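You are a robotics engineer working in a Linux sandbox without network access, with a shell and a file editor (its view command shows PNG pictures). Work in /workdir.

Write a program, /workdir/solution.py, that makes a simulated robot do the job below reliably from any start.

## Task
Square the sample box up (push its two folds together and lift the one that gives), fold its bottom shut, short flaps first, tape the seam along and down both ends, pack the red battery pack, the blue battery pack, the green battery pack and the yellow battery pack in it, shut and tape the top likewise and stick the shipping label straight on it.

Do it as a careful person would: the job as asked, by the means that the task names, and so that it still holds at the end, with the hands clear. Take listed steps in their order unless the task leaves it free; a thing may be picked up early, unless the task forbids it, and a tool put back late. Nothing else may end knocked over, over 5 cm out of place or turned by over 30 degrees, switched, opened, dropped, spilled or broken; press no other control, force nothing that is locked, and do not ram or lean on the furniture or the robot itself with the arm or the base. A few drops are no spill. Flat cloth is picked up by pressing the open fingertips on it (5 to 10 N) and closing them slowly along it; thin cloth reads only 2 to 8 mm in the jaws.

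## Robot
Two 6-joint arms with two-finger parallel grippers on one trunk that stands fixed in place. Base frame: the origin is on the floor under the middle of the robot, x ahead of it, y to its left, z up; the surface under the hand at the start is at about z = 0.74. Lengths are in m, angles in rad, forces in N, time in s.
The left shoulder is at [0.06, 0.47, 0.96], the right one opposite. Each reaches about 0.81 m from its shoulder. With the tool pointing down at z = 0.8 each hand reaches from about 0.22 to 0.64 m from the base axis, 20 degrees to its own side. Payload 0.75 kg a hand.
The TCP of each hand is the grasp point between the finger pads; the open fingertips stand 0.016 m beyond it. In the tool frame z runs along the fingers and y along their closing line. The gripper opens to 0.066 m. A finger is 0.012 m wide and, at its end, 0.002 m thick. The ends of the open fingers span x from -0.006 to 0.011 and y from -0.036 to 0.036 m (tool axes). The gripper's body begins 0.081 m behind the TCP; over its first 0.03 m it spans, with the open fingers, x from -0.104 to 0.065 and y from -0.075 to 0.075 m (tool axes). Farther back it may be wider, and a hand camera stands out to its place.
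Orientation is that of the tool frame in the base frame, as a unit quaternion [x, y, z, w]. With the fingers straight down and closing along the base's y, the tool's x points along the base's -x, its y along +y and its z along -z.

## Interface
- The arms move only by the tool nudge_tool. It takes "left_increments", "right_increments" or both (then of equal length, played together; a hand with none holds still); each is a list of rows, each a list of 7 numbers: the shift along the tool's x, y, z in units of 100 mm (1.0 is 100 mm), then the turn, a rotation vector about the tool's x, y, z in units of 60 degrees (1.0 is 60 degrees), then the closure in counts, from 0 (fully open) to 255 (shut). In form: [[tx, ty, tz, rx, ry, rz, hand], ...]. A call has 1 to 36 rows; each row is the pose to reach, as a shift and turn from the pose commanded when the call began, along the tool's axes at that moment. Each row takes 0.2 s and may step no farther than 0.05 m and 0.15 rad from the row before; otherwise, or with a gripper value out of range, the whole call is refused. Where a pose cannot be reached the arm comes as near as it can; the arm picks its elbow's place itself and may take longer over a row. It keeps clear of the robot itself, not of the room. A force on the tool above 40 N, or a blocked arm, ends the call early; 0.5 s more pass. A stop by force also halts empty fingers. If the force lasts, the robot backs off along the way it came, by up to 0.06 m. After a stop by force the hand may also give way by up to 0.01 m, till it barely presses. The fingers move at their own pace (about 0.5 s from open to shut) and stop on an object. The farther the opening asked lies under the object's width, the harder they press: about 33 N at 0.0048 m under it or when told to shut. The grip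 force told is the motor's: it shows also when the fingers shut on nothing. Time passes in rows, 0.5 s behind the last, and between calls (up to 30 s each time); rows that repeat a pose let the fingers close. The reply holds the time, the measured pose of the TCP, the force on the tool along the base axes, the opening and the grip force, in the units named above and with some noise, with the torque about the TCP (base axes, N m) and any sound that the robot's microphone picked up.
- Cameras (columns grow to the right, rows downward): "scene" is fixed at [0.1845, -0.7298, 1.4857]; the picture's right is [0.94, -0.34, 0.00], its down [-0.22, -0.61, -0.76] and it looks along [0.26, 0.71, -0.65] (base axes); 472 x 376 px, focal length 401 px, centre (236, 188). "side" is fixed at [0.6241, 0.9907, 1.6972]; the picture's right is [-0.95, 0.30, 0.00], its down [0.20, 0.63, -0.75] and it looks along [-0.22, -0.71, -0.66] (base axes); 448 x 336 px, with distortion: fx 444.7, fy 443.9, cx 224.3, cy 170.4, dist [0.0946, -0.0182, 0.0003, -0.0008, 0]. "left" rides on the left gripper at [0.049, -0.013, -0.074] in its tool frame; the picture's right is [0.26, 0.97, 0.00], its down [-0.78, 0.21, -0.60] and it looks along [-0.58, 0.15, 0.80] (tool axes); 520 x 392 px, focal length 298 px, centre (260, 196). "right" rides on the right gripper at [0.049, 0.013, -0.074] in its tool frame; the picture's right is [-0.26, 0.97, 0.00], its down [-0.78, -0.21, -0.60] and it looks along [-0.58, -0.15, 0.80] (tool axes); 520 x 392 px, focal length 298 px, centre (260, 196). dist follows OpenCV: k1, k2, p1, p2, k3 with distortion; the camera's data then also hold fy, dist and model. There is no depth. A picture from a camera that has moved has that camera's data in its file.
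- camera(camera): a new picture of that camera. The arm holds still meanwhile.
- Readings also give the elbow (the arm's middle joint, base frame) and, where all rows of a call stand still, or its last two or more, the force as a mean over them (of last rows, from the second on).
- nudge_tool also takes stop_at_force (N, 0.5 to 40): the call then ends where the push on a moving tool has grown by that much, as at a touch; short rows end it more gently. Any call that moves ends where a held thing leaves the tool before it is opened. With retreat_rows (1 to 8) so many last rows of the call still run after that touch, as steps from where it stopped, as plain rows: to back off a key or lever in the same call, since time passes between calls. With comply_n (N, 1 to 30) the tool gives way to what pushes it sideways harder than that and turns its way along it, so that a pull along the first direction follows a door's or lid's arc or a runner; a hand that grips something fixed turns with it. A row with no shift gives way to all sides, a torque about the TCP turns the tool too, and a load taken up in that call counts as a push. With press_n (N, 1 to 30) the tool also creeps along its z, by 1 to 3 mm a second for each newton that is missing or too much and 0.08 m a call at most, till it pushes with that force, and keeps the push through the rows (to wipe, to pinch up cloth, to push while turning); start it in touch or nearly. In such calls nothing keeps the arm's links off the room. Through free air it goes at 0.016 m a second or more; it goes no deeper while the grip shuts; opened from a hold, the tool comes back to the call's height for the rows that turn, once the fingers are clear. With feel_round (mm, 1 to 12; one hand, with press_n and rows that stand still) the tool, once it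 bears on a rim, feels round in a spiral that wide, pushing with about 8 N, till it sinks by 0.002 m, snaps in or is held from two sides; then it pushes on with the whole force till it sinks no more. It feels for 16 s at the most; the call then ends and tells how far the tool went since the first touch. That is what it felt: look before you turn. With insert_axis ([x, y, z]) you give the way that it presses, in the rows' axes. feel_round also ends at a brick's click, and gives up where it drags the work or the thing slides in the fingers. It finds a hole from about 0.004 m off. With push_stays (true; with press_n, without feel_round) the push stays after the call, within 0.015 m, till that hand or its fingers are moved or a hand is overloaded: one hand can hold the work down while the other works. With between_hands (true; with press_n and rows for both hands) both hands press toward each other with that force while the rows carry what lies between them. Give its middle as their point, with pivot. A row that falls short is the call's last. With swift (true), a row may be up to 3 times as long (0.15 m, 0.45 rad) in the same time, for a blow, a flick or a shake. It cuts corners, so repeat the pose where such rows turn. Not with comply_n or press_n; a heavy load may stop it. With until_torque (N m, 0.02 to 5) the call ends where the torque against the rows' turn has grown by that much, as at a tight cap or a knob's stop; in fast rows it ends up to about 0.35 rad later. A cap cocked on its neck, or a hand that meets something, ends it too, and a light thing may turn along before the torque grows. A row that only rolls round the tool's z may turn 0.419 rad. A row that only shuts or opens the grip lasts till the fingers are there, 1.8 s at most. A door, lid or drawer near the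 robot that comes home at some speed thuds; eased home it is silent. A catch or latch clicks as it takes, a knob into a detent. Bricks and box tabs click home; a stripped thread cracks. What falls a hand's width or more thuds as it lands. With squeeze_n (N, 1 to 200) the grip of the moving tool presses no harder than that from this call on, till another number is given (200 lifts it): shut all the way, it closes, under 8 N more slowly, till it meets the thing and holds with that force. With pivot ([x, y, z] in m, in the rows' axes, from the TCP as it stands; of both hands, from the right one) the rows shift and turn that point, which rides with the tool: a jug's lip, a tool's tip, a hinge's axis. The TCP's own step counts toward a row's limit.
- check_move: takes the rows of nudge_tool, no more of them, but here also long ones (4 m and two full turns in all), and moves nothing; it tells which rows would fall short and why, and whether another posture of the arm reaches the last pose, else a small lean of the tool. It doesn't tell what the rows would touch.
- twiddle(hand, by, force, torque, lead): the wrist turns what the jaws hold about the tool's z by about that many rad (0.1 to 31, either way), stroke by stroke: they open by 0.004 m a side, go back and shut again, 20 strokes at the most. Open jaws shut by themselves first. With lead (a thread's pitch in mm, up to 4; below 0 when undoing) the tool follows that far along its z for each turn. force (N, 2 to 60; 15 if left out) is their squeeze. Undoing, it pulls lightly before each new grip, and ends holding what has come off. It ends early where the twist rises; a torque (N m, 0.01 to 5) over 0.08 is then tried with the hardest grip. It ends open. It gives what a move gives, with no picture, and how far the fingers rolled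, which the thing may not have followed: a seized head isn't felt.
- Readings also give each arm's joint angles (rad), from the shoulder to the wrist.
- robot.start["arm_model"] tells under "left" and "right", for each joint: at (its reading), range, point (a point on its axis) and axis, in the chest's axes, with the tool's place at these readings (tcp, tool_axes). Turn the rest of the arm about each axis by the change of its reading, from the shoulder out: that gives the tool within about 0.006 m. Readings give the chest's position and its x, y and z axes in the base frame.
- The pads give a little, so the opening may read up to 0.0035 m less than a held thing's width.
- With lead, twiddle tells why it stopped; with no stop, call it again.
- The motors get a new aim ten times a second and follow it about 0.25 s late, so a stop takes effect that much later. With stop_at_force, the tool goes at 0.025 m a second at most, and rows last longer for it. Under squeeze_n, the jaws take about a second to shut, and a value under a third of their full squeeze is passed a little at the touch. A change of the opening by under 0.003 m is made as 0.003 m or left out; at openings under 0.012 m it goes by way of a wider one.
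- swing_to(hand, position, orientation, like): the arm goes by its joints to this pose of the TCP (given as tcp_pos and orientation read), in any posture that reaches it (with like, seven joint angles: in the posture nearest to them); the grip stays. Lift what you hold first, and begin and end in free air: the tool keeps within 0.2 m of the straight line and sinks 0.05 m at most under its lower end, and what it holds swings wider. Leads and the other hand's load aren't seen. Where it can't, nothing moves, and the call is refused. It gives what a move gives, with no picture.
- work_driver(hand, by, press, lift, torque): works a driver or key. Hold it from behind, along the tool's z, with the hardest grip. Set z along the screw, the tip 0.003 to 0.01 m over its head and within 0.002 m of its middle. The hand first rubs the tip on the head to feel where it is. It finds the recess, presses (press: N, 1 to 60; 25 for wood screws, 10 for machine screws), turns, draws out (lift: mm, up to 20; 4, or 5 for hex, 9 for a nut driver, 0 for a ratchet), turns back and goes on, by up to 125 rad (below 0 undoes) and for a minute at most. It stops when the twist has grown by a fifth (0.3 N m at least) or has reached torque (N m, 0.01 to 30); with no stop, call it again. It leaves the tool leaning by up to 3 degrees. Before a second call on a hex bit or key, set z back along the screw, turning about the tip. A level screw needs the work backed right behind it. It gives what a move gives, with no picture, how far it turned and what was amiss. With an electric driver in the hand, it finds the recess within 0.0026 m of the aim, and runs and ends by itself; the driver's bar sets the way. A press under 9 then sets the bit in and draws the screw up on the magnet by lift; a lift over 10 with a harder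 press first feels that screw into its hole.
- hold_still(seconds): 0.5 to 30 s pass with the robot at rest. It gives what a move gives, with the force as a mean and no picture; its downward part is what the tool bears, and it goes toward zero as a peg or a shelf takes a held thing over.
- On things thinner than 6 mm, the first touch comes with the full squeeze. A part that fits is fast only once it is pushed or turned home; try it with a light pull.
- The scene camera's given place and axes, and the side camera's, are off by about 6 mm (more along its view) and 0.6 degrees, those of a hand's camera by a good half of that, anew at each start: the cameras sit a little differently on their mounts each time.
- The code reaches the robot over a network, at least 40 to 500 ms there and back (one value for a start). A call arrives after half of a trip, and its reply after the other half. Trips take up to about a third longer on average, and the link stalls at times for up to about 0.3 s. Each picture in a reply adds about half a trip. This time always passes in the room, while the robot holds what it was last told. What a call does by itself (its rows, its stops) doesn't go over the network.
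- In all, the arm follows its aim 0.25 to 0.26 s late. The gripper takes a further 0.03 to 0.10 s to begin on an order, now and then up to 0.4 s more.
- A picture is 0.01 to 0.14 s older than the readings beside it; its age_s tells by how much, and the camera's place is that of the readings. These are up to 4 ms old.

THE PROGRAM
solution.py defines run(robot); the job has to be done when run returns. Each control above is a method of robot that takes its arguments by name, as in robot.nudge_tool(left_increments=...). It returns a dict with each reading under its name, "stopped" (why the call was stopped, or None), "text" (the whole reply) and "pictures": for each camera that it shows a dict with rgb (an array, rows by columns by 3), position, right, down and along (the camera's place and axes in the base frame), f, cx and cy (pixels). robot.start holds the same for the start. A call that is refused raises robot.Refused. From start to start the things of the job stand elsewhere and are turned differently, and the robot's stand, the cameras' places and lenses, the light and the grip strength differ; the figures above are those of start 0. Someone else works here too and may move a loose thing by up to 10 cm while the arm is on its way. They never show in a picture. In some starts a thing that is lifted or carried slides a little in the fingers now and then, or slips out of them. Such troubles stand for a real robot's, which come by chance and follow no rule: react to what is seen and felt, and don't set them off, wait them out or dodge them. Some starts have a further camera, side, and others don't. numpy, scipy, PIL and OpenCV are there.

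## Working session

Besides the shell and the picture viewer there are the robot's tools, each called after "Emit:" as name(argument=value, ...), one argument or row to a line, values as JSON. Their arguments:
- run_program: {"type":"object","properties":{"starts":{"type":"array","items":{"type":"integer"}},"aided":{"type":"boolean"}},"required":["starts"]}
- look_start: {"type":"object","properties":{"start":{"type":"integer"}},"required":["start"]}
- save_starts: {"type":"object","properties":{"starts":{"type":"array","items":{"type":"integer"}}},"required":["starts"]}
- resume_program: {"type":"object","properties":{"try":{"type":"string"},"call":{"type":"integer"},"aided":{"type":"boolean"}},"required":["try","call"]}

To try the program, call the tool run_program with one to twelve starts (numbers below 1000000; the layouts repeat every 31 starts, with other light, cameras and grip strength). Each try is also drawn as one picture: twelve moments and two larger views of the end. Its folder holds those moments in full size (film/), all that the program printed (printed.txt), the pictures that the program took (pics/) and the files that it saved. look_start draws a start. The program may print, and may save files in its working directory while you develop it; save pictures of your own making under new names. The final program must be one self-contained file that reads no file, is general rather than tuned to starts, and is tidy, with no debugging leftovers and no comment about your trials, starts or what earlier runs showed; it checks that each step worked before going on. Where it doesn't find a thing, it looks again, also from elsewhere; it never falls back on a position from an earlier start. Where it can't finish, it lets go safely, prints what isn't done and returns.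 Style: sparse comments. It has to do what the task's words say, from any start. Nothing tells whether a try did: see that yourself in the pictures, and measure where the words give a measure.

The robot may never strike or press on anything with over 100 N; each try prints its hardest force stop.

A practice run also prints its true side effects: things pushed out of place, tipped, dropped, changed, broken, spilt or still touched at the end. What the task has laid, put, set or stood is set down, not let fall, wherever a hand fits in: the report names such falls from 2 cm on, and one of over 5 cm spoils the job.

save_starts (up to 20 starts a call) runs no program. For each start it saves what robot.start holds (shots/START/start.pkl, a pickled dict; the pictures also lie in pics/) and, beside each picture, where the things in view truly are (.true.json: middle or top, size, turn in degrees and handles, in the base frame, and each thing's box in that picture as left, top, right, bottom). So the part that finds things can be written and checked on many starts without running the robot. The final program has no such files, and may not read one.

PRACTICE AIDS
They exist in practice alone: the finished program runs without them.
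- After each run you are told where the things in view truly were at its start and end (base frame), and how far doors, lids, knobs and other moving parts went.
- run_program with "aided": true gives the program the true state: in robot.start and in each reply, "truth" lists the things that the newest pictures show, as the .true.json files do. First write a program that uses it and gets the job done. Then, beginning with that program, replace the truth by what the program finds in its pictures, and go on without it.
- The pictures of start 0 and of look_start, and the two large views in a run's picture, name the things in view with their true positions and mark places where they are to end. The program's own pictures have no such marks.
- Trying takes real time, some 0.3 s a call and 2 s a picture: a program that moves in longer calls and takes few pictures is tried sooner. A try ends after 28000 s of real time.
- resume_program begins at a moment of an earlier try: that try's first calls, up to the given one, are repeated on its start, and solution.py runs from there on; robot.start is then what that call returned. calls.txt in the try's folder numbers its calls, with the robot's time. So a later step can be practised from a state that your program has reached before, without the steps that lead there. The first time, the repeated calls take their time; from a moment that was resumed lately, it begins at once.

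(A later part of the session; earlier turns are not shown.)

```bash
cd /workdir; cat p/a_kin.py p/b_rig.py
```

```text
"""Erects a flat sample box, tapes its bottom, packs four battery packs, tapes its top and labels it."""
from itertools import combinations, product

import cv2
import numpy as np
from scipy.optimize import least_squares, minimize
from scipy.spatial.transform import Rotation as Rot

HANDS = ('left', 'right')
SIDE = {'left': 1, 'right': -1}
OTHER = {'left': 'right', 'right': 'left'}
TABLE = 0.74
OPEN, SHUT = 0, 255
X, Y, Z = np.eye(3)
TIP = np.array([0.003, 0, 0.016])
rad = np.radians


class Trouble(Exception):
    pass


class Stopped(Trouble):
    pass


# ---------------------------------------------------------------- geometry

def unit(v):
    v = np.asarray(v, float)
    return v / np.linalg.norm(v, axis=-1, keepdims=True)


def turn(axis, angle):
    if np.ndim(angle):
        return Rot.from_rotvec(np.outer(angle, axis)).as_matrix()
    return cv2.Rodrigues(np.asarray(axis, float) * angle)[0]


def rotvec(R):
    return Rot.from_matrix(R).as_rotvec()


def pose(p, R=None):
    T = np.eye(4)
    T[:3, 3] = p
    if R is not None:
        T[:3, :3] = R
    return T


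def inv(T):
    return pose(-T[:3, :3].T @ T[:3, 3], T[:3, :3].T)


def apply(T, p):
    return np.asarray(p, float) @ T[:3, :3].T + T[:3, 3]


def shift(T, v):
    return pose(T[:3, 3] + v, T[:3, :3])


def about(p, R):
    return pose(p - R @ p, R)


def frame(z, y):
    z = unit(z)
    y = unit(np.asarray(y, float) - z * np.dot(y, z))
    return np.column_stack([np.cross(y, z), y, z])


def tip(p, z, y, at=TIP):
    """The tool pose that puts the fingertips at p."""
    R = frame(z, y)
    return pose(np.asarray(p) - R @ at, R)


def lean(way, degrees):
    return unit(way) * np.sin(rad(degrees)) - Z * np.cos(rad(degrees))


def flat(x, y, yaw, z=TABLE):
    return pose([x, y, z], turn(Z, yaw))


def plan(T):
    return np.array([T[0, 3], T[1, 3], np.arctan2(T[1, 0], T[0, 0])])


def blend(A, B, t):
    w = rotvec(A[:3, :3].T @ B[:3, :3])
    return pose(A[:3, 3] * (1 - t) + B[:3, 3] * t, A[:3, :3] @ turn(w, t))


def gap(A, B):
    return np.array([np.linalg.norm(A[:3, 3] - B[:3, 3]), np.linalg.norm(rotvec(A[:3, :3].T @ B[:3, :3]))])


def wrap(a, period=2 * np.pi):
    return (a + period / 2) % period - period / 2


def outside(block, points):
    """Signed distance of points from a block, given as its pose and half sizes."""
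    d = np.abs(apply(inv(block[0]), points)) - block[1]
    return np.linalg.norm(np.maximum(d, 0), axis=-1) + np.minimum(d.max(-1), 0)


FLIP = pose([0, 0, 0], turn(Z, np.pi))


# ---------------------------------------------------------------- arms

class Arm:
    """Waist, shoulder, elbow and a spherical wrist, with joint offsets, base error and the camera's place."""
    UPPER, CRANK, FORE, HAND = 0.30594, 0.1974, 0.30, 0.1998
    LOW = np.array([-3.054, -1.815, 0.32, -3.054, -1.832, -3.054])
    HIGH = np.array([3.054, 1.2217, 3.106, 3.054, 2.199, 3.054])
    STIFFNESS = np.array([72.0, 330, 220, 60, 65, 15])
    SAG = np.array([0, 0.0235, 0.025, 0.094, 0.07, 0])
    DRAG = np.array([0.0045, 0.0018, 0.006, 0.003, 0.0025, 0.005])
    LOADED_DRAG = np.array([0, 0.015, 0.007, 0.02, 0, 0])
    FINGER = np.array([[0.003, 0.002, 0.009, 0.007], [0.003, 0.007, -0.016, 0.015], [0.003, 0.012, -0.046, 0.022]])
    BODY = np.array([[0, -0.055, -0.087, 0.023], [0, 0.055, -0.087, 0.023], [0, 0, -0.095, 0.035],
                     [0.046, 0, -0.092, 0.025], [-0.05, 0, -0.11, 0.024], [-0.083, 0, -0.115, 0.023],
                     [0, 0, -0.14, 0.04], [0, 0, -0.2, 0.045]])

    def __init__(self, hand):
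        self.sign = -SIDE[hand]
        self.base = np.array([0.06, 0.47 * SIDE[hand], 0.96])
        self.offsets, self.mount, self.eye = np.zeros(6), np.eye(4), np.eye(4)
        self.point = TIP
        self.carry()

    def carry(self, balls=(), weight=0.0, centre=TIP):
        self.cargo, self.weight, self.centre = np.reshape(balls, (-1, 4)), weight, centre

    def frames(self, q):
        q, s = q.T, self.sign
        R1 = turn(Z, s * q[0])
        elbow = self.base + (R1 @ turn(Y, q[1] + self.CRANK))[..., 2] * self.UPPER
        R3 = R1 @ turn(Y, q[1] + q[2])
        R4 = R3 @ turn(Z, s * q[3])
        return elbow, elbow + R3[..., 2] * self.FORE, R1, R3, R4, R4 @ turn(Y, q[4]) @ turn(Z, s * q[5])

    def fk(self, q):
        _, wrist, *_, R = self.frames(q)
        return pose(wrist + R[:, 2] * self.HAND, R)

    def joints(self, q):
        elbow, wrist, R1, R3, R4, R6 = self.frames(q)
        s = self.sign
        return (np.array([self.base, self.base, elbow, wrist, wrist, wrist]),
                np.array([s * Z, R1[:, 1], R1[:, 1], s * R3[:, 2], R4[:, 1], s * R6[:, 2]]))

    def levers(self, q, point):
        """How a point on the tool moves with each joint."""
        points, axes = self.joints(q)
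        return np.cross(axes, apply(self.fk(q), point) - points)

    def ik(self, T):
        s = self.sign
        w = T[:3, 3] - T[:3, 2] * self.HAND - self.base
        d = np.linalg.norm(w)
        if not 0.05 < d < self.UPPER + self.FORE - 1e-4:
            return []
        a = np.arccos((d * d + self.UPPER ** 2 - self.FORE ** 2) / (2 * d * self.UPPER))
        b = np.arccos((d * d + self.FORE ** 2 - self.UPPER ** 2) / (2 * d * self.FORE))
        yaw, slope = np.arctan2(w[1], w[0]), np.arctan2(np.hypot(w[0], w[1]), w[2])
        shoulder = slope - a - self.CRANK
        M = (turn(Z, yaw) @ turn(Y, slope + b)).T @ T[:3, :3]
        bend = np.arccos(np.clip(M[2, 2], -1, 1))
        return [np.array([s * yaw, shoulder, slope + b - shoulder, s * np.arctan2(k * M[1, 2], k * M[0, 2]),
                          k * bend, s * np.arctan2(k * M[2, 1], -k * M[2, 0])]) for k in (1, -1)]

    @staticmethod
    def nearest(postures, near):
        found = [near + wrap(q - near) for q in postures]
        return min(found, key=lambda q: np.abs(q - near).sum(), default=None)

    def tool(self, q):
        return self.mount @ self.fk(q + self.offsets)

    def postures(self, T):
        return [wrap(q - self.offsets) for q in self.ik(inv(self.mount) @ T)]

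    def margin(self, q):
        return min((q - self.LOW).min(), (self.HIGH - q).min())

    def track(self, q, poses):
        """The postures that lead from q through the poses, or None."""
        out = []
        for T in poses:
            q = self.nearest(self.postures(T), q)
            if q is None or self.margin(q) < 0:
                return None
            out.append(q)
        return np.array(out)

    def moved(self, q, by):
        """The posture with the fingertips moved and the wrist's joints left as they are."""
        q = q.copy()
        goal = apply(self.tool(q), TIP) + by
        for _ in range(6):
            q[:3] += np.linalg.solve(self.levers(q + self.offsets, TIP)[:3].T, goal - apply(self.tool(q), TIP))
        return q

    def lead(self, q, heading, force):
        """How far the command must lie ahead of the soft joints, for weight, friction and a force to be exerted."""
        points, axes = self.joints(q)
        weight = self.levers(q, -0.11 * Z)[:, 2]
        for mass, k in ((0.6, 2), (0.4, 3)):
            weight[:k] += mass * np.cross(axes, points[k] - points)[:k, 2]
        torque = self.levers(q, self.point) @ force + self.levers(q, self.centre)[:, 2] * self.weight
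        return weight * self.SAG + heading * (self.DRAG + np.abs(weight) * self.LOADED_DRAG) + torque / self.STIFFNESS

    def balls(self, Q, width, fingers=True):
        """Centres and radii of balls that cover the arm and its load, for each posture."""
        elbow, wrist, *_, R = self.frames(np.atleast_2d(Q) + self.offsets)
        finger = self.FINGER + [0, width / 2, 0, 0]
        hand = np.vstack([finger, finger * [1, -1, 1, 1], self.cargo, self.BODY]) if fingers else self.BODY
        t = np.linspace(0, 0.8, 5)[:, None]
        centres = np.concatenate([wrist[:, None] + (hand[:, :3] + Z * self.HAND) @ R.transpose(0, 2, 1),
                                  elbow[:, None] + (wrist - elbow)[:, None] * t], 1)
        return apply(self.mount, centres), np.r_[hand[:, 3], np.full(5, 0.042)]


class Rig:
    """Both arms, commanded in calibrated base coordinates, with a force that the fingertips are to exert."""

    def __init__(self, robot):
        self.robot = robot
        self.arm = {h: Arm(h) for h in HANDS}
        self.q, self.width = {}, {}
        self.take(robot.start)
        self.sent, self.goal, self.trim, self.heading, self.push = {}, {}, {}, {}, {}
        self.grip = {h: OPEN for h in HANDS}
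        self.blocks = {'platform': (pose([0, 0, 0.433]), [0.17, 0.6, 0.4]),
                       'back row': (pose([0.96, 0, 0.74]), [0.3, 1.0, 0.09]),
                       'leaflet': (pose([1.03, 0, 0.74]), [0.3, 1.0, 0.3])}
        self.floor = 0.86
        self.random = np.random.default_rng(0)
        self.restart()

    def restart(self):
        for h in HANDS:
            self.sent[h], self.goal[h] = self.q[h], self.q[h]
            self.trim[h], self.heading[h], self.push[h] = np.zeros(6), np.zeros(6), np.zeros(3)

    def take(self, reply):
        self.last = reply
        for h, arm in self.arm.items():
            rough = np.delete(reply[h + '_joint angles'], 2)
            T = pose(reply[h + '_tcp_pos'], Rot.from_quat(reply[h + '_orientation']).as_matrix())
            q = arm.nearest(arm.ik(T), rough)
            self.q[h] = q if q is not None and np.abs(q - rough).max() < 0.01 else rough
            self.width[h] = reply[h + '_width']

    def now(self, h):
        return self.arm[h].tool(self.q[h])

    def aim(self, h):
        return self.arm[h].tool(self.goal[h])

    def miss(self, h):
        point = self.arm[h].point
        return apply(self.now(h), point) - apply(self.aim(h), point)

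    def force(self, h):
        return np.array(self.last[h + '_wrist_force'])

    def play(self, tracks, grips=None, pushes=None, **options):
        """Runs joint tracks of equal length."""
        count = len(next(iter(tracks.values())))
        for first in range(0, count, 36):
            rows = {}
            for h, track in tracks.items():
                arm = self.arm[h]
                back = inv(arm.fk(self.sent[h]))
                rows[h + '_increments'] = []
                self.grip[h] = (grips or {}).get(h, self.grip[h])
                for k in range(first, min(count, first + 36)):
                    self.heading[h] = np.clip(self.heading[h] + (track[k] - self.goal[h]) / 0.006, -1, 1)
                    self.goal[h] = track[k]
                    if pushes:
                        self.push[h] = pushes[h][k]
                    self.sent[h] = track[k] + self.trim[h] + arm.lead(track[k], self.heading[h], self.push[h])
                    D = back @ arm.fk(self.sent[h])
                    row = np.r_[D[:3, 3] * 10, rotvec(D[:3, :3]) * 3 / np.pi, self.grip[h]]
                    rows[h + '_increments'].append(row.tolist())
            self.take(self.robot.nudge_tool(**rows, **options))
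            if self.last['stopped']:
                for h in tracks:
                    self.sent[h] = self.goal[h] = self.q[h]
                    self.trim[h], self.push[h] = np.zeros(6), np.zeros(3)
                raise Stopped(self.last['stopped'])

    def follow(self, paths, step=0.02, swing=0.08, rest=0, grips=None, **options):
        """Moves in straight lines through stations, each a pose or a (pose, force); both hands keep in step."""
        legs = {h: [(self.aim(h), self.push[h])] + [S if isinstance(S, tuple) else (S, np.zeros(3))
                                                    for S in (P if isinstance(P, list) else [P])]
                for h, P in paths.items()}
        poses, pushes = {h: [] for h in legs}, {h: [] for h in legs}
        for k in range(1, len(next(iter(legs.values())))):
            sizes = [(*gap(P[k - 1][0], P[k][0]), np.linalg.norm(P[k][1] - P[k - 1][1])) for P in legs.values()]
            n = max(1, int(np.ceil((np.array(sizes) / [step, swing, 3.0]).max() - 1e-6)))
            for (h, P), t in product(legs.items(), np.arange(1, n + 1) / n):
                poses[h].append(blend(P[k - 1][0], P[k][0], t))
                pushes[h].append(P[k - 1][1] * (1 - t) + P[k][1] * t)
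        tracks = {h: self.arm[h].track(self.goal[h], P + P[-1:] * rest) for h, P in poses.items()}
        for h, track in tracks.items():
            if track is None:
                raise Trouble('the %s hand cannot reach %s' % (h, poses[h][-1][:3, 3].round(2)))
        self.play(tracks, grips, {h: F + F[-1:] * rest for h, F in pushes.items()}, **options)

    def sweep(self, h, *postures, grip=None, step=0.035):
        """Moves along straight lines in joint space."""
        arm, track = self.arm[h], [self.goal[h]]
        for q in postures:
            fine = np.linspace(track[-1], q, 9)
            sizes = [gap(arm.fk(a), arm.fk(b)) / [step, step * 3.3] for a, b in zip(fine, fine[1:])]
            n = max(1, int(np.ceil(8 * max(np.max(sizes), np.abs(fine[1] - fine[0]).max() / 0.16))))
            track += list(np.linspace(track[-1], q, n + 1)[1:])
        self.trim[h], self.push[h] = self.trim[h] * 0.5, np.zeros(3)
        self.play({h: track[1:]}, None if grip is None else {h: grip})

    def settle(self, *hands, tries=3, near=0.0012):
        """Trims the command until the readings agree with the goal."""
        for _ in range(tries):
            off = [h for h in hands if (gap(self.now(h), self.aim(h)) > [near, near * 10]).any()]
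            if not off:
                break
            for h in off:
                self.trim[h] = np.clip(self.trim[h] + 0.8 * (self.goal[h] - self.q[h]), -0.06, 0.06)
            self.play({h: [self.goal[h]] for h in off})

    def steer(self, h, free):
        """Trims away the error of the working point, except along the way in which it presses."""
        arm, e = self.arm[h], -self.miss(h)
        w = rotvec(self.aim(h)[:3, :3] @ self.now(h)[:3, :3].T)
        q = self.goal[h] + arm.offsets
        J = np.vstack([arm.levers(q, arm.point).T, 0.15 * arm.joints(q)[1].T])
        step = np.linalg.solve(J.T @ J + 1e-4 * np.eye(6), J.T @ np.r_[e - free * (e @ free), w * 0.15])
        self.trim[h] = np.clip(self.trim[h] + 0.7 * step, -0.06, 0.06)

    def jaws(self, h, count):
        self.play({h: [self.goal[h]] * 2}, {h: count})

    def room(self, h, Q, floor=None, fingers=True, skip=()):
        """The least distance from things and from the other arm, for each posture."""
        centres, radii = self.arm[h].balls(Q, self.width[h], fingers)
        d = centres[..., 2] - (self.floor if floor is None else floor)
        for name, block in self.blocks.items():
            if name not in skip:
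                d = np.minimum(d, outside(block, centres))
        if OTHER[h] not in skip:
            others, sizes = self.arm[OTHER[h]].balls(self.goal[OTHER[h]], self.width[OTHER[h]])
            d = np.minimum(d, (np.linalg.norm(centres[:, :, None] - others[0], axis=-1) - sizes).min(-1) - 0.005)
        return (d - radii).min(1)

    def route(self, h, q):
        """The shortest clear way found through a few random postures."""
        arm, start = self.arm[h], self.goal[h]
        ends = self.room(h, [start, q])

        def clear(way):
            Q = np.vstack([np.linspace(a, b, int(np.abs(b - a).max() / 0.04) + 2) for a, b in zip(way, way[1:])])
            need = np.min([end - 0.002 + 0.06 * np.abs(Q - e).max(1) for end, e in zip(ends, (start, q))], 0)
            return (self.room(h, Q) >= np.minimum(need, 0.025)).all()

        def between(t, spread):
            noise = self.random.normal(size=6) * [0.5, 0.5, 0.5, 1, 1, 0.7] - [0.4, 0.5, 0, 0, 0, 0]
            return np.clip(start + (q - start) * t + noise * spread, arm.LOW + 0.05, arm.HIGH - 0.05)

        if clear([start, q]):
            return [q]
        for spread in (0.3, 0.6, 1.0, 1.5):
            ways = [[start, between(self.random.random(), spread), q] for _ in range(120)]
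            ways += [[start, between(0.1, spread), between(0.9, spread), q] for _ in range(240)]
            for way in sorted(ways, key=lambda w: np.linalg.norm(np.diff(w, axis=0), axis=1).sum()):
                if self.room(h, way[1:-1]).min() > 0.015 and clear(way):
                    return way[1:]
        raise Trouble('there is no clear way for the %s hand' % h)

    def go(self, h, q, grip=None, step=0.035):
        """Moves through free air."""
        self.sweep(h, *self.route(h, q), grip=grip, step=step)
        if np.abs(self.q[h] - q).max() > 0.3:
            T = self.arm[h].fk(q)
            self.take(self.robot.swing_to(hand=h, position=T[:3, 3].tolist(), like=np.insert(q, 2, 0).tolist(),
                                          orientation=Rot.from_matrix(T[:3, :3]).as_quat().tolist()))
            self.sent[h] = self.goal[h] = q

    def choose(self, h, paths, costs=None, skip=()):
        """Of several paths, each starting in free air: the index of the easiest, its first posture and its cost."""
        arm, found = self.arm[h], []
        for k, path in enumerate(paths):
            for q in arm.postures(path[0]):
                Q = arm.track(q, path)
                if Q is None:
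                    continue
                air = self.room(h, Q[0], skip=[name for name in skip if name in HANDS])[0]
                body = self.room(h, Q, TABLE + 0.01, False, skip).min()
                cost = np.abs(q - self.goal[h]) @ [0.2, 0.2, 0.2, 0.3, 0.2, 0.15] + 0.3 * np.abs(Q[:, 3]).max()
                cost += 10 * max(0, 0.25 - arm.margin(Q)) + 5 * max(0, 0.35 - np.abs(Q[:, 4]).min())
                cost += 200 * max(0, 0.012 - min(air, body)) + 0.3 * np.abs(np.diff(Q[:, 3], prepend=q[3])).max()
                if min(air, body) > -0.004:
                    found.append((k, q, cost + (0 if costs is None else costs[k])))
        if not found:
            raise Trouble('the %s hand cannot work at %s' % (h, paths[0][-1][:3, 3].round(2)))
        return min(found, key=lambda e: e[2])

    def enter(self, h, paths, grip=None, costs=None, skip=()):
        k, q, _ = self.choose(h, paths, costs, skip)
        self.go(h, q, grip)
        return k

    def park(self, h):
        self.go(h, np.array([0.35, -0.35, 1.75, 0, 1.65, 0.35]), OPEN)
```

```bash
cd /workdir; cat p/c_see.py p/d_cal.py
```

```text
# ---------------------------------------------------------------- pictures

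def sample(image, uv):
    shape = uv.shape[:-1]
    uv = uv.reshape(-1, 2).astype(np.float32)
    grid = np.pad(uv, ((0, -len(uv) % 512 or 512), (0, 0))).reshape(-1, 512, 2)
    values = cv2.remap(image, grid, None, cv2.INTER_LINEAR, borderValue=0)
    return values.reshape(-1, *image.shape[2:])[:len(uv)].reshape(shape + image.shape[2:])


def strokes(lines, spacing=0.005):
    """Points along straight lines, and their directions."""
    points, ways = [], []
    for a, b in np.asarray(lines, float):
        n = max(2, int(np.linalg.norm(b - a) / spacing))
        points.append(a + np.outer((np.arange(n) + 0.5) / n, b - a))
        ways.append(np.tile(unit(b - a), (n, 1)))
    return np.vstack(points), np.vstack(ways)


class View:
    def __init__(self, picture, place, free=None):
        self.rgb = np.asarray(picture['rgb'], np.uint8)
        self.f, self.middle = picture['f'], np.array([picture['cx'], picture['cy']]) - 0.5
        self.place = place
        self.free = np.ones(self.rgb.shape[:2], np.float32) if free is None else free
        tone = np.log(cv2.GaussianBlur(self.rgb.astype(np.float32), (0, 0), 0.7) + 12)
        self.tone = tone - 0.45 * tone.mean(2, keepdims=True)

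    def project(self, points):
        p = apply(inv(self.place), points)
        return p[..., :2] / np.maximum(p[..., 2:], 0.01) * self.f + self.middle

    def rays(self, uv):
        return unit(np.c_[(uv - self.middle) / self.f, np.ones(len(uv))]) @ self.place[:3, :3].T

    def ground(self, uv, height):
        rays = self.rays(uv)
        return self.place[:3, 3] + rays * ((height - self.place[2, 3]) / np.minimum(rays[:, 2], -1e-3))[:, None]

    def shows(self, points):
        return sample(self.free, self.project(points)) > 0.99

    def relief(self, blur):
        """Edge strength for six directions of the edge's normal."""
        dx, dy = (cv2.Sobel(self.tone, -1, *k) / 4 for k in ((1, 0), (0, 1)))
        layers = []
        for a in np.arange(6) * np.pi / 6:
            across, along = (np.linalg.norm(dx * np.cos(b) + dy * np.sin(b), axis=2) for b in (a, a + np.pi / 2))
            layer = (np.clip((across - along - 0.02) / 0.1, 0, 1) * self.free).astype(np.float32)
            layers.append(cv2.GaussianBlur(cv2.dilate(layer, np.ones((blur, blur))), (0, 0), blur / 2))
        return layers

    def normals(self, points, ways):
        uv = self.project(points)
        along = unit(self.project(points + 1e-3 * ways) - uv + 1e-9)
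        return uv, along[..., ::-1] * [-1, 1]

    def edges(self, points, ways, reach):
        """For points on lines: the nearest strong edge across the line, the line's normal and the edge's weight."""
        uv, normal = self.normals(points, ways)
        s = np.arange(-reach - 1.5, reach + 1.6, 0.5)
        across = uv[:, None] + normal[:, None] * s[:, None]
        profile = sum(sample(self.tone, across + k * normal[:, None, ::-1] * [1, -1]) for k in (-1.5, 0, 1.5)) / 3
        slope = np.linalg.norm(profile[:, 4:] - profile[:, :-4], axis=-1)
        slope[sample(self.free, across).min(1) < 0.99] = 0
        left, here, right, s = slope[:, :-2], slope[:, 1:-1], slope[:, 2:], s[3:-3]
        merit = np.sqrt(here) * np.exp(-0.5 * (s / reach) ** 2) * (here > left) * (here >= right)
        k = np.arange(len(uv)), merit.argmax(1)
        fine = 0.25 * (right[k] - left[k]) / np.maximum(2 * here[k] - left[k] - right[k], 1e-6)
        weight = np.clip((here[k] - 0.03) / 0.09, 0, 1) * (merit[k] > 0)
        return uv + normal * (s[k[1]] + np.clip(fine, -0.5, 0.5))[:, None], normal, weight


def snap(views, model, x, spread, reaches=(5, 3, 2, 2)):
    """Fits the parameters of a model to the edges in the views; also gives the share of its lines that were found."""
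    guess = x = np.array(x, float)
    for reach in reaches:
        points, ways = model.lines(x)
        found = []
        for view in views:
            k = np.flatnonzero(model.visible(x, points, view) & view.shows(points))
            if len(k):
                found.append((view, k, *view.edges(points[k], ways[k], reach)))
        if not found:
            return x, 0.0

        def misses(x):
            points = model.lines(x)[0]
            return np.concatenate([((v.project(points[k]) - uv) * n).sum(1) for v, k, uv, n, _ in found])

        weight = np.concatenate([e[4] for e in found])
        for _ in range(4):
            e = misses(x)
            J = np.column_stack([(misses(x + d) - e) / 0.01 for d in np.diag(spread) * 0.01])
            w = weight / (1 + (e / (0.3 * reach)) ** 2) / reach
            x = x - spread * np.linalg.solve(J.T * w @ J + np.eye(len(x)), J.T * w @ e + (x - guess) / spread)
    return x, float(np.mean(weight * (np.abs(misses(x)) < 1)))


def search(views, model, x, span, twist):
    """Fits a model whose place on the table is known only roughly."""
    x = np.array(x, float)
    step = 0.004 if span < 0.05 else 0.008
    offsets = np.array(list(product(*[np.arange(-span, span + 1e-6, step)] * 2, [0])))
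    turns = np.arange(-twist, twist + 1e-6, step * 8)
    score = np.zeros((len(turns), len(offsets)))
    for view in views:
        layers = view.relief(3 if span < 0.05 else 6)
        for i, a in enumerate(turns):
            trial = x + np.eye(len(x))[2] * a
            points, ways = model.lines(trial)
            k = np.flatnonzero(model.visible(trial, points, view))[::2]
            normal = view.normals(points[k], ways[k])[1]
            bins = np.round(np.arctan2(normal[:, 1], normal[:, 0]) * 6 / np.pi).astype(int) % 6
            for b in set(bins):
                score[i] += sample(layers[b], view.project(points[k][bins == b] + offsets[:, None])).sum(1)
    fits = []
    for _ in range(3):
        i, j = np.unravel_index(score.argmax(), score.shape)
        fits.append(snap(views, model, x + np.r_[offsets[j, :2], turns[i], np.zeros(len(x) - 3)], model.spread,
                         (7, 5, 3, 2, 2)))
        score[np.ix_(np.abs(turns - turns[i]) < 0.07, np.linalg.norm(offsets - offsets[j], axis=1) < 0.009)] = 0
    return max(fits, key=lambda fit: fit[1])


def ground_map(height, step):
    x, y = np.meshgrid(np.arange(0.15, 0.8, step), np.arange(-0.85, 0.6, step), indexing='ij')
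    return np.stack([x, y, np.full_like(x, height)], -1)


def shade(rgb, name):
    r, g, b = np.moveaxis(np.log(cv2.GaussianBlur(rgb.astype(np.float32), (0, 0), 0.8) + 6), -1, 0)
    rg, gb = r - g, g - b
    brown = (rg > 0.12) & (rg < 0.5) & (gb > 0.12) & (gb < 0.66) & (r > 3.7)
    if name == 'card':
        return brown * np.clip((r - np.median(r[brown]) if brown.any() else 0) * 1.5 + 0.5, 0, 1)
    return {'red': (rg > 0.58) & (gb < 0.3), 'blue': (rg < -0.22) & (gb < -0.24), 'green': (rg < -0.22) & (gb > 0.15),
            'yellow': (gb > 0.85) & (rg < 0.42) & (gb > 2.6 * rg), 'brown': brown,
            'white': (np.abs(rg - 0.03) < 0.12) & (np.abs(gb - 0.06) < 0.14) & (g > 4.95)}[name]


def top_view(views, name, height, step):
    """How much of a shade the views show at each place of a level plane, and whether any of them shows it."""
    grid = ground_map(height, step)
    total, count = np.zeros((2, *grid.shape[:2]), np.float32)
    for view in views:
        uv = view.project(grid)
        rays = grid - view.place[:3, 3]
        weight = sample(view.free, uv) * (unit(rays)[..., 2] ** 4 * (rays[..., 2] < 0))
        total += weight * sample(shade(view.rgb, name).astype(np.float32), uv)
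        count += weight
    return grid, total / np.maximum(count, 1e-6), count > 0.02


def spot(views, model, turns, allowed=None, step=0.003):
    """Where on the table the model's shape shows best in its shade: x, y, yaw and a score up to 1."""
    grid, field, seen = top_view(views, model.shade, TABLE + model.height, step)
    field = np.where(seen, field, 0.3 if model.shade == 'card' else 0).astype(np.float32)
    n = int(model.radius / step) + 6
    local = np.stack(np.meshgrid(*[np.arange(-n, n + 1) * step] * 2, indexing='ij'), -1)
    best = np.zeros(3), -1
    for a in turns:
        inside = model.shape(local @ turn(Z, a)[:2, :2]).astype(np.float32)
        ring = cv2.dilate(inside, np.ones((9, 9))) - inside
        score = cv2.filter2D(field, -1, inside / inside.sum() - ring / ring.sum(), borderType=cv2.BORDER_CONSTANT)
        if allowed:
            score[~allowed(grid)] = -1
        k = np.unravel_index(score.argmax(), score.shape)
        best = max(best, (np.r_[grid[k][:2], a], score[k]), key=lambda e: e[1])
    return best


# ---------------------------------------------------------------- things

class Solid:
    """A thing made of blocks, outlined by their silhouettes; its parameters begin with x, y and yaw."""
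    spread = np.array([0.01, 0.01, 0.1, 0.001])
    rims = {}

    @classmethod
    def rim(cls, half):
        key = tuple(half)
        if key not in cls.rims:
            rows = []
            for k, s, t in product(range(3), (1, -1), (1, -1)):
                way, a, b = np.roll(np.eye(3), -k, 0) * [[1], [s], [t]]
                if half[k] > 0.004:
                    points, ways = strokes([[(a + b - way) * half, (a + b + way) * half]], 0.007)
                    rows.append(np.stack([points, ways, ways * 0 + a, ways * 0 + b]))
            cls.rims[key] = np.concatenate(rows, 1)
        return cls.rims[key]

    def outline(self, x):
        parts = [self.rim(half) @ T[:3, :3].T + np.outer([1, 0, 0, 0], T[:3, 3])[:, None] for T, half in self.blocks(x)]
        return np.concatenate(parts, 1)

    def lines(self, x):
        return self.outline(x)[:2]

    def visible(self, x, points, view):
        eye = view.place[:3, 3]
        facing = (self.outline(x)[2:] * (eye - points)).sum(-1) > 0
        return (facing[0] != facing[1]) & ~hidden(points, eye, self.blocks(x))


def hidden(points, eye, blocks):
    behind = np.zeros(len(points), bool)
    for T, half in blocks:
        p = apply(inv(T), points)
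        d = apply(inv(T), eye) - p + 1e-9
        t = (np.multiply.outer([[-1], [1]], np.maximum(np.asarray(half) - 2e-4, 0)) - p) / d
        behind |= t.min(0).max(1).clip(1e-4) < t.max(0).min(1).clip(None, 1)
    return behind


class Slab(Solid):
    """A block that lies level; the fourth parameter is its height over the expected one."""

    def __init__(self, shade, size, height):
        self.shade, self.half, self.height = shade, np.array(size) / 2, height
        self.radius = np.linalg.norm(self.half)

    def shape(self, p):
        return (np.abs(p) < self.half[:2]).all(-1)

    def blocks(self, x):
        return [(flat(*x[:3], TABLE + self.height - self.half[2] + x[3]), self.half)]


class Carton(Solid):
    """The box. Parameters: x, y, yaw of its length, height error, skew, and the angles of the flaps at one end,
    inward from straight: the long ones at +y and -y, the short ones at +x and -x."""
    LONG, WIDE, BOARD, FLAP = 0.11, 0.075, 0.0036, 0.075
    RIM, LOW_RIM = 0.0455, 0.0418
    shade, height, radius = 'card', 0.011, 0.23

    def __init__(self, lying, other_end):
        self.lying, self.other_end = lying, other_end
        self.spread = np.array([0.01, 0.01, 0.1, 0.001, 0.03, 0.1, 0.1, 0.1, 0.1])

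    def shape(self, p):
        return (np.abs(p) < [0.185, 0.12]).all(-1)

    def place(self, x):
        if self.lying:
            return flat(*x[:3], TABLE + x[3] + self.BOARD + self.WIDE * np.cos(x[4])) @ pose([0, 0, 0], turn(X, rad(90)))
        return flat(*x[:3], TABLE + x[3] + self.RIM + (self.BOARD / 2 if self.other_end else self.FLAP))

    def blocks(self, x):
        B, out, t = self.place(x), [], self.BOARD / 2
        side = np.array([np.sin(x[4]), np.cos(x[4]), 0])
        across = np.cross(side, Z)
        walls = [(k * side * self.WIDE, k * Y, self.LONG, self.RIM) for k in (1, -1)]
        walls += [(k * X * self.LONG, k * across, self.WIDE, self.LOW_RIM) for k in (1, -1)]
        for (middle, normal, half, rim), angle in zip(walls, x[5:]):
            W = B @ pose(middle + normal * t, frame(Z, normal))
            out.append((W, (half, t, rim)))
            for end, a in ((1, angle), (-1, self.other_end)):
                hinge = W @ pose(end * rim * Z, turn(X, end * a))
                out.append((hinge @ pose(end * Z * self.FLAP / 2), (half - 0.002, t, self.FLAP / 2)))
        return out


class Gun(Solid):
    """The tape gun on its side: the head at +x, the roll on top."""
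    ROLL, ROLLER = np.array([0.037, 0.0095, 0.029]), np.array([0.1425, -0.0505, 0.029])
    HANDLE = pose([-0.0893, -0.017, 0.029]), (0.0642, 0.0095, 0.0175)
    CIRCLES = (0.054, 0.053), (0.054, 0.005), (0.037, 0.055)
    shade, height, radius = 'red', 0.05, 0.17

    def shape(self, p):
        handle = (np.abs(p - self.HANDLE[0][:2, 3]) < self.HANDLE[1][:2]).all(-1)
        return handle | (np.linalg.norm(p - self.ROLL[:2], axis=-1) < 0.037)

    def place(self, x):
        return flat(*x[:3], TABLE + x[3])

    def blocks(self, x):
        return [(self.place(x) @ self.HANDLE[0], self.HANDLE[1])]

    def outline(self, x):
        a = np.arange(60) * np.pi / 30
        out = np.c_[np.cos(a), np.sin(a), 0 * a]
        rings = [np.stack([np.r_[self.ROLL[:2], z] + r * out, np.cross(Z, out), out * (r > 0.05) - Z * (r < 0.05),
                           0 * out + Z * np.sign(z - 0.029)]) for r, z in self.CIRCLES]
        T = self.place(x)
        rings = np.concatenate(rings, 1) @ T[:3, :3].T + np.outer([1, 0, 0, 0], T[:3, 3])[:, None]
        return np.concatenate([super().outline(x), rings], 1)

    def visible(self, x, points, view):
        core = [(self.place(x) @ pose(self.ROLL, turn(Z, a)), (0.0375, 0.0375, 0.024)) for a in (0, 0.52, 1.05)]
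        return super().visible(x, points, view) & ~hidden(points, view.place[:3, 3], core)


PACKS = 'red', 'blue', 'green', 'yellow'
PACK = 0.108, 0.051, 0.02
LABEL = Slab('white', (0.114, 0.076, 0.0005), 0.075)


# ---------------------------------------------------------------- calibration

class Fingers:
    """The outline of the open fingers, as it shifts with the camera's place on the hand."""
    CORNERS = np.array([[0.017, 0.0506, -0.025], [0.0086, 0.033, 0.0155], [-0.0014, 0.033, 0.0155],
                        [-0.0215, 0.0385, -0.04]])
    SPREAD = np.repeat([0.003, 0.0035], 3)

    def __init__(self, eye):
        self.eye = eye
        both = self.CORNERS, self.CORNERS * [1, -1, 1]
        self.points, self.ways = strokes([(a + (b - a) * 0.08, b + (a - b) * 0.08) for P in both
                                          for a, b in zip(P, P[1:])], 0.002)

    def camera(self, x):
        return pose(self.eye[:3, 3] + x[:3], turn(x[3:], 1) @ self.eye[:3, :3])

    def lines(self, x):
        T = self.eye @ inv(self.camera(x))
        return apply(T, self.points), self.ways @ T[:3, :3].T

    def visible(self, x, points, view):
        return np.ones(len(points), bool)

    def free(self, view):
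        mask = np.ones(view.rgb.shape[:2], np.float32)
        for k in (1, -1):
            C = self.CORNERS * [1, k, 1]
            hull = np.vstack([C[1:3], C[1] + (C[0] - C[1]) * 1.7, C[2] + (C[3] - C[2]) * 1.7, [0.01, 0.045 * k, -0.08]])
            cv2.fillConvexPoly(mask, cv2.convexHull(view.project(hull).round().astype(np.int32)), 0)
        return cv2.erode(mask, np.ones((9, 9)), borderValue=0)


def feature_tracks(views):
    """Features, found in the views as seen from straight above, that several views share."""
    sift, marks, groups = cv2.SIFT_create(1500, contrastThreshold=0.015), [], {}
    grid = ground_map(TABLE + 0.015, 0.001)
    for view in views:
        uv = view.project(grid)
        near = (sample(view.free, uv) > 0.99) & (np.linalg.norm(grid - view.place[:3, 3], axis=-1) < 0.65)
        points, codes = sift.detectAndCompute(sample(cv2.cvtColor(view.rgb, cv2.COLOR_RGB2GRAY), uv),
                                              cv2.erode(near.astype(np.uint8), np.ones((9, 9))))
        spots = grid[0, 0] + np.array([[p.pt[1] - 0.25, p.pt[0] - 0.25, 0] for p in points]).reshape(-1, 3) * 0.001
        marks.append((spots, view.project(spots), np.array([p.angle for p in points]), codes))

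    def root(key):
        while groups.setdefault(key, key) != key:
            key = groups[key]
        return key

    for (i, a), (j, b) in combinations(enumerate(marks), 2):
        if min(len(a[0]), len(b[0])) < 10:
            continue
        close = np.linalg.norm(a[0][:, None] - b[0], axis=-1) < 0.12
        close &= np.abs(wrap(a[2][:, None] - b[2], 360)) < 30
        pairs = np.array([(m[0].queryIdx, m[0].trainIdx)
                          for m in cv2.BFMatcher().knnMatch(a[3], b[3], 2, close.astype(np.uint8))
                          if len(m) == 2 and m[0].distance < min(0.72 * m[1].distance, 250)])
        if len(pairs) < 10:
            continue
        _, good = cv2.findEssentialMat(a[1][pairs[:, 0]], b[1][pairs[:, 1]], views[i].f, tuple(views[i].middle),
                                       cv2.RANSAC, 0.999, 0.8)
        if good is not None and good.sum() >= 9:
            for m, n in pairs[good.ravel() > 0]:
                groups[root((i, m))] = root((j, n))
    tracks = {}
    for key in list(groups):
        tracks.setdefault(root(key), []).append(key)
    tracks = [t for t in tracks.values() if len(t) >= 3 and len({i for i, _ in t}) == len(t)]
    return np.array([(n, i, *marks[i][1][k]) for n, t in enumerate(tracks) for i, k in t]).reshape(-1, 4)


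def wooden(rgb):
    r, g, b = np.moveaxis(np.log(rgb.astype(np.float32) + 6), -1, 0)
    return (r - g > 0.17) & (r - g < 0.62) & (g - b > 0.12) & (g - b < 0.72) & (r > 3.6)


def table_plane(views):
    """The motion that lays the plane in which the views agree on the wood's grain at the table's height."""
    grid = ground_map(TABLE, 0.003)

    def placed(x):
        return pose([0.42, 0, TABLE + x[0]], turn([x[1] * 4, x[2] * 2, 0], 1)) @ pose([-0.42, 0, -TABLE])

    grey = [np.log(cv2.GaussianBlur(v.rgb.astype(np.float32).mean(2), (0, 0), 1.2) + 6) for v in views]
    masks = []
    for v in views:
        uv = v.project(grid)
        ok = wooden(sample(v.rgb, uv)) & (sample(v.free, uv) > 0.99)
        ok &= NOBOX(grid)&(np.linalg.norm(grid - v.place[:3, 3], axis=-1) < 0.6)
        masks.append(cv2.erode(ok.astype(np.float32), np.ones((9, 9))))
    masks = np.array(masks)

    def discord(x):
        points = apply(placed(x), grid)
        maps = np.array([sample(image, v.project(points)) for v, image in zip(views, grey)])
        grain = np.array([np.clip(m - cv2.GaussianBlur(m, (0, 0), 2), -0.04, 0.04) for m in maps]) * masks
        return -((grain.sum(0) ** 2 - (grain ** 2).sum(0)) / (masks.sum(0) + 1)).sum()

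    start = min(([z, 0, 0] for z in np.arange(-0.015, 0.016, 0.003)), key=discord)
    best = minimize(discord, start, method='Nelder-Mead',
                    options=dict(initial_simplex=start + np.eye(4, 3) * 0.002, xatol=1e-4, fatol=1e9))
    return inv(placed(best.x))


def calibrate(arms, shots):
    """Fits joint offsets, base errors and camera places to shots, each (hand, posture, view)."""
    spread = np.r_[0.003, 0.01, 0.01, 0.04, 0.02, 0.04, np.repeat([0.005, 0.008], 3), Fingers.SPREAD]
    views = [view for *_, view in shots]
    x, outlines = np.zeros((2, 18)), []
    for k, h in enumerate(HANDS):
        fingers = Fingers(arms[h].eye)
        mean = np.mean([v.rgb for hand, _, v in shots if hand == h], 0)
        view = View(dict(rgb=mean, f=views[0].f, cx=views[0].middle[0] + 0.5, cy=views[0].middle[1] + 0.5), arms[h].eye)
        x[k, 12:] = snap([view], fingers, np.zeros(6), Fingers.SPREAD, (30, 20, 10, 5, 3, 2))[0]
        outlines.append((fingers, view, *view.edges(*fingers.lines(x[k, 12:]), 2)))
        arms[h].free = fingers.free(View(dict(rgb=mean, f=view.f, cx=view.middle[0] + 0.5, cy=view.middle[1] + 0.5),
                                         fingers.camera(x[k, 12:])))
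    for h, _, view in shots:
        view.free = arms[h].free

    def adopt(x):
        for h, p, (fingers, *_) in zip(HANDS, x.reshape(2, 18), outlines):
            arm = arms[h]
            arm.offsets, arm.eye = p[:6], fingers.camera(p[12:])
            arm.mount = shift(about(arm.base, turn(p[9:12], 1)), p[6:9])
        for h, q, view in shots:
            view.place = arms[h].tool(q) @ arms[h].eye

    adopt(x)
    seen = feature_tracks(views)
    if len(seen) < 300:
        raise Trouble('the pictures show too little to calibrate the arms')
    point, shot = seen[:, :2].astype(int).T
    slopes = np.c_[(seen[:, 2:] - views[0].middle) / views[0].f, np.ones(len(seen))]

    def misses(x, weight):
        adopt(x)
        C = np.array([v.place for v in views])[shot]
        ray = unit(np.einsum('nij,nj->ni', C[:, :3, :3], slopes))
        across = (np.eye(3) - ray[:, :, None] * ray[:, None]) * weight[:, None, None]
        A, b = np.zeros((point[-1] + 1, 3, 3)) + 1e-6 * np.eye(3), np.zeros((point[-1] + 1, 3, 1))
        np.add.at(A, point, across)
        np.add.at(b, point, across @ C[:, :3, 3:])
        p = np.einsum('nji,nj->ni', C[:, :3, :3], np.linalg.solve(A, b)[point, :, 0] - C[:, :3, 3])
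        return (p[:, :2] / np.maximum(p[:, 2:], 0.1) - slopes[:, :2]) * views[0].f

    def residuals(x, weight):
        rims = [((v.project(fingers.lines(p[12:])[0]) - uv) * n).sum(1) * w
                for p, (fingers, v, uv, n, w) in zip(x.reshape(2, 18), outlines)]
        return np.r_[(misses(x, weight) * np.sqrt(weight)[:, None]).ravel(), rims[0], rims[1], x / np.tile(spread, 2)]

    x, weight = x.ravel(), np.ones(len(seen))
    for scale in (20, 8, 3, 1.5, 0.8, 0.6, 0.6):
        for _ in range(2):
            error = np.linalg.norm(misses(x, weight), axis=1)
            weight = 1 / (1 + (error / scale) ** 2) ** 2 / max(1, scale) + 1e-4
        x = least_squares(residuals, x, x_scale=np.tile(spread, 2), max_nfev=3, args=(weight,)).x
    adopt(x)
    level = table_plane(views)
    for arm in arms.values():
        arm.mount = level @ arm.mount
    for view in views:
        view.place = level @ view.place
    return float(np.median(error)), x.reshape(2, 18), level, np.bincount(shot[error < 1])
```

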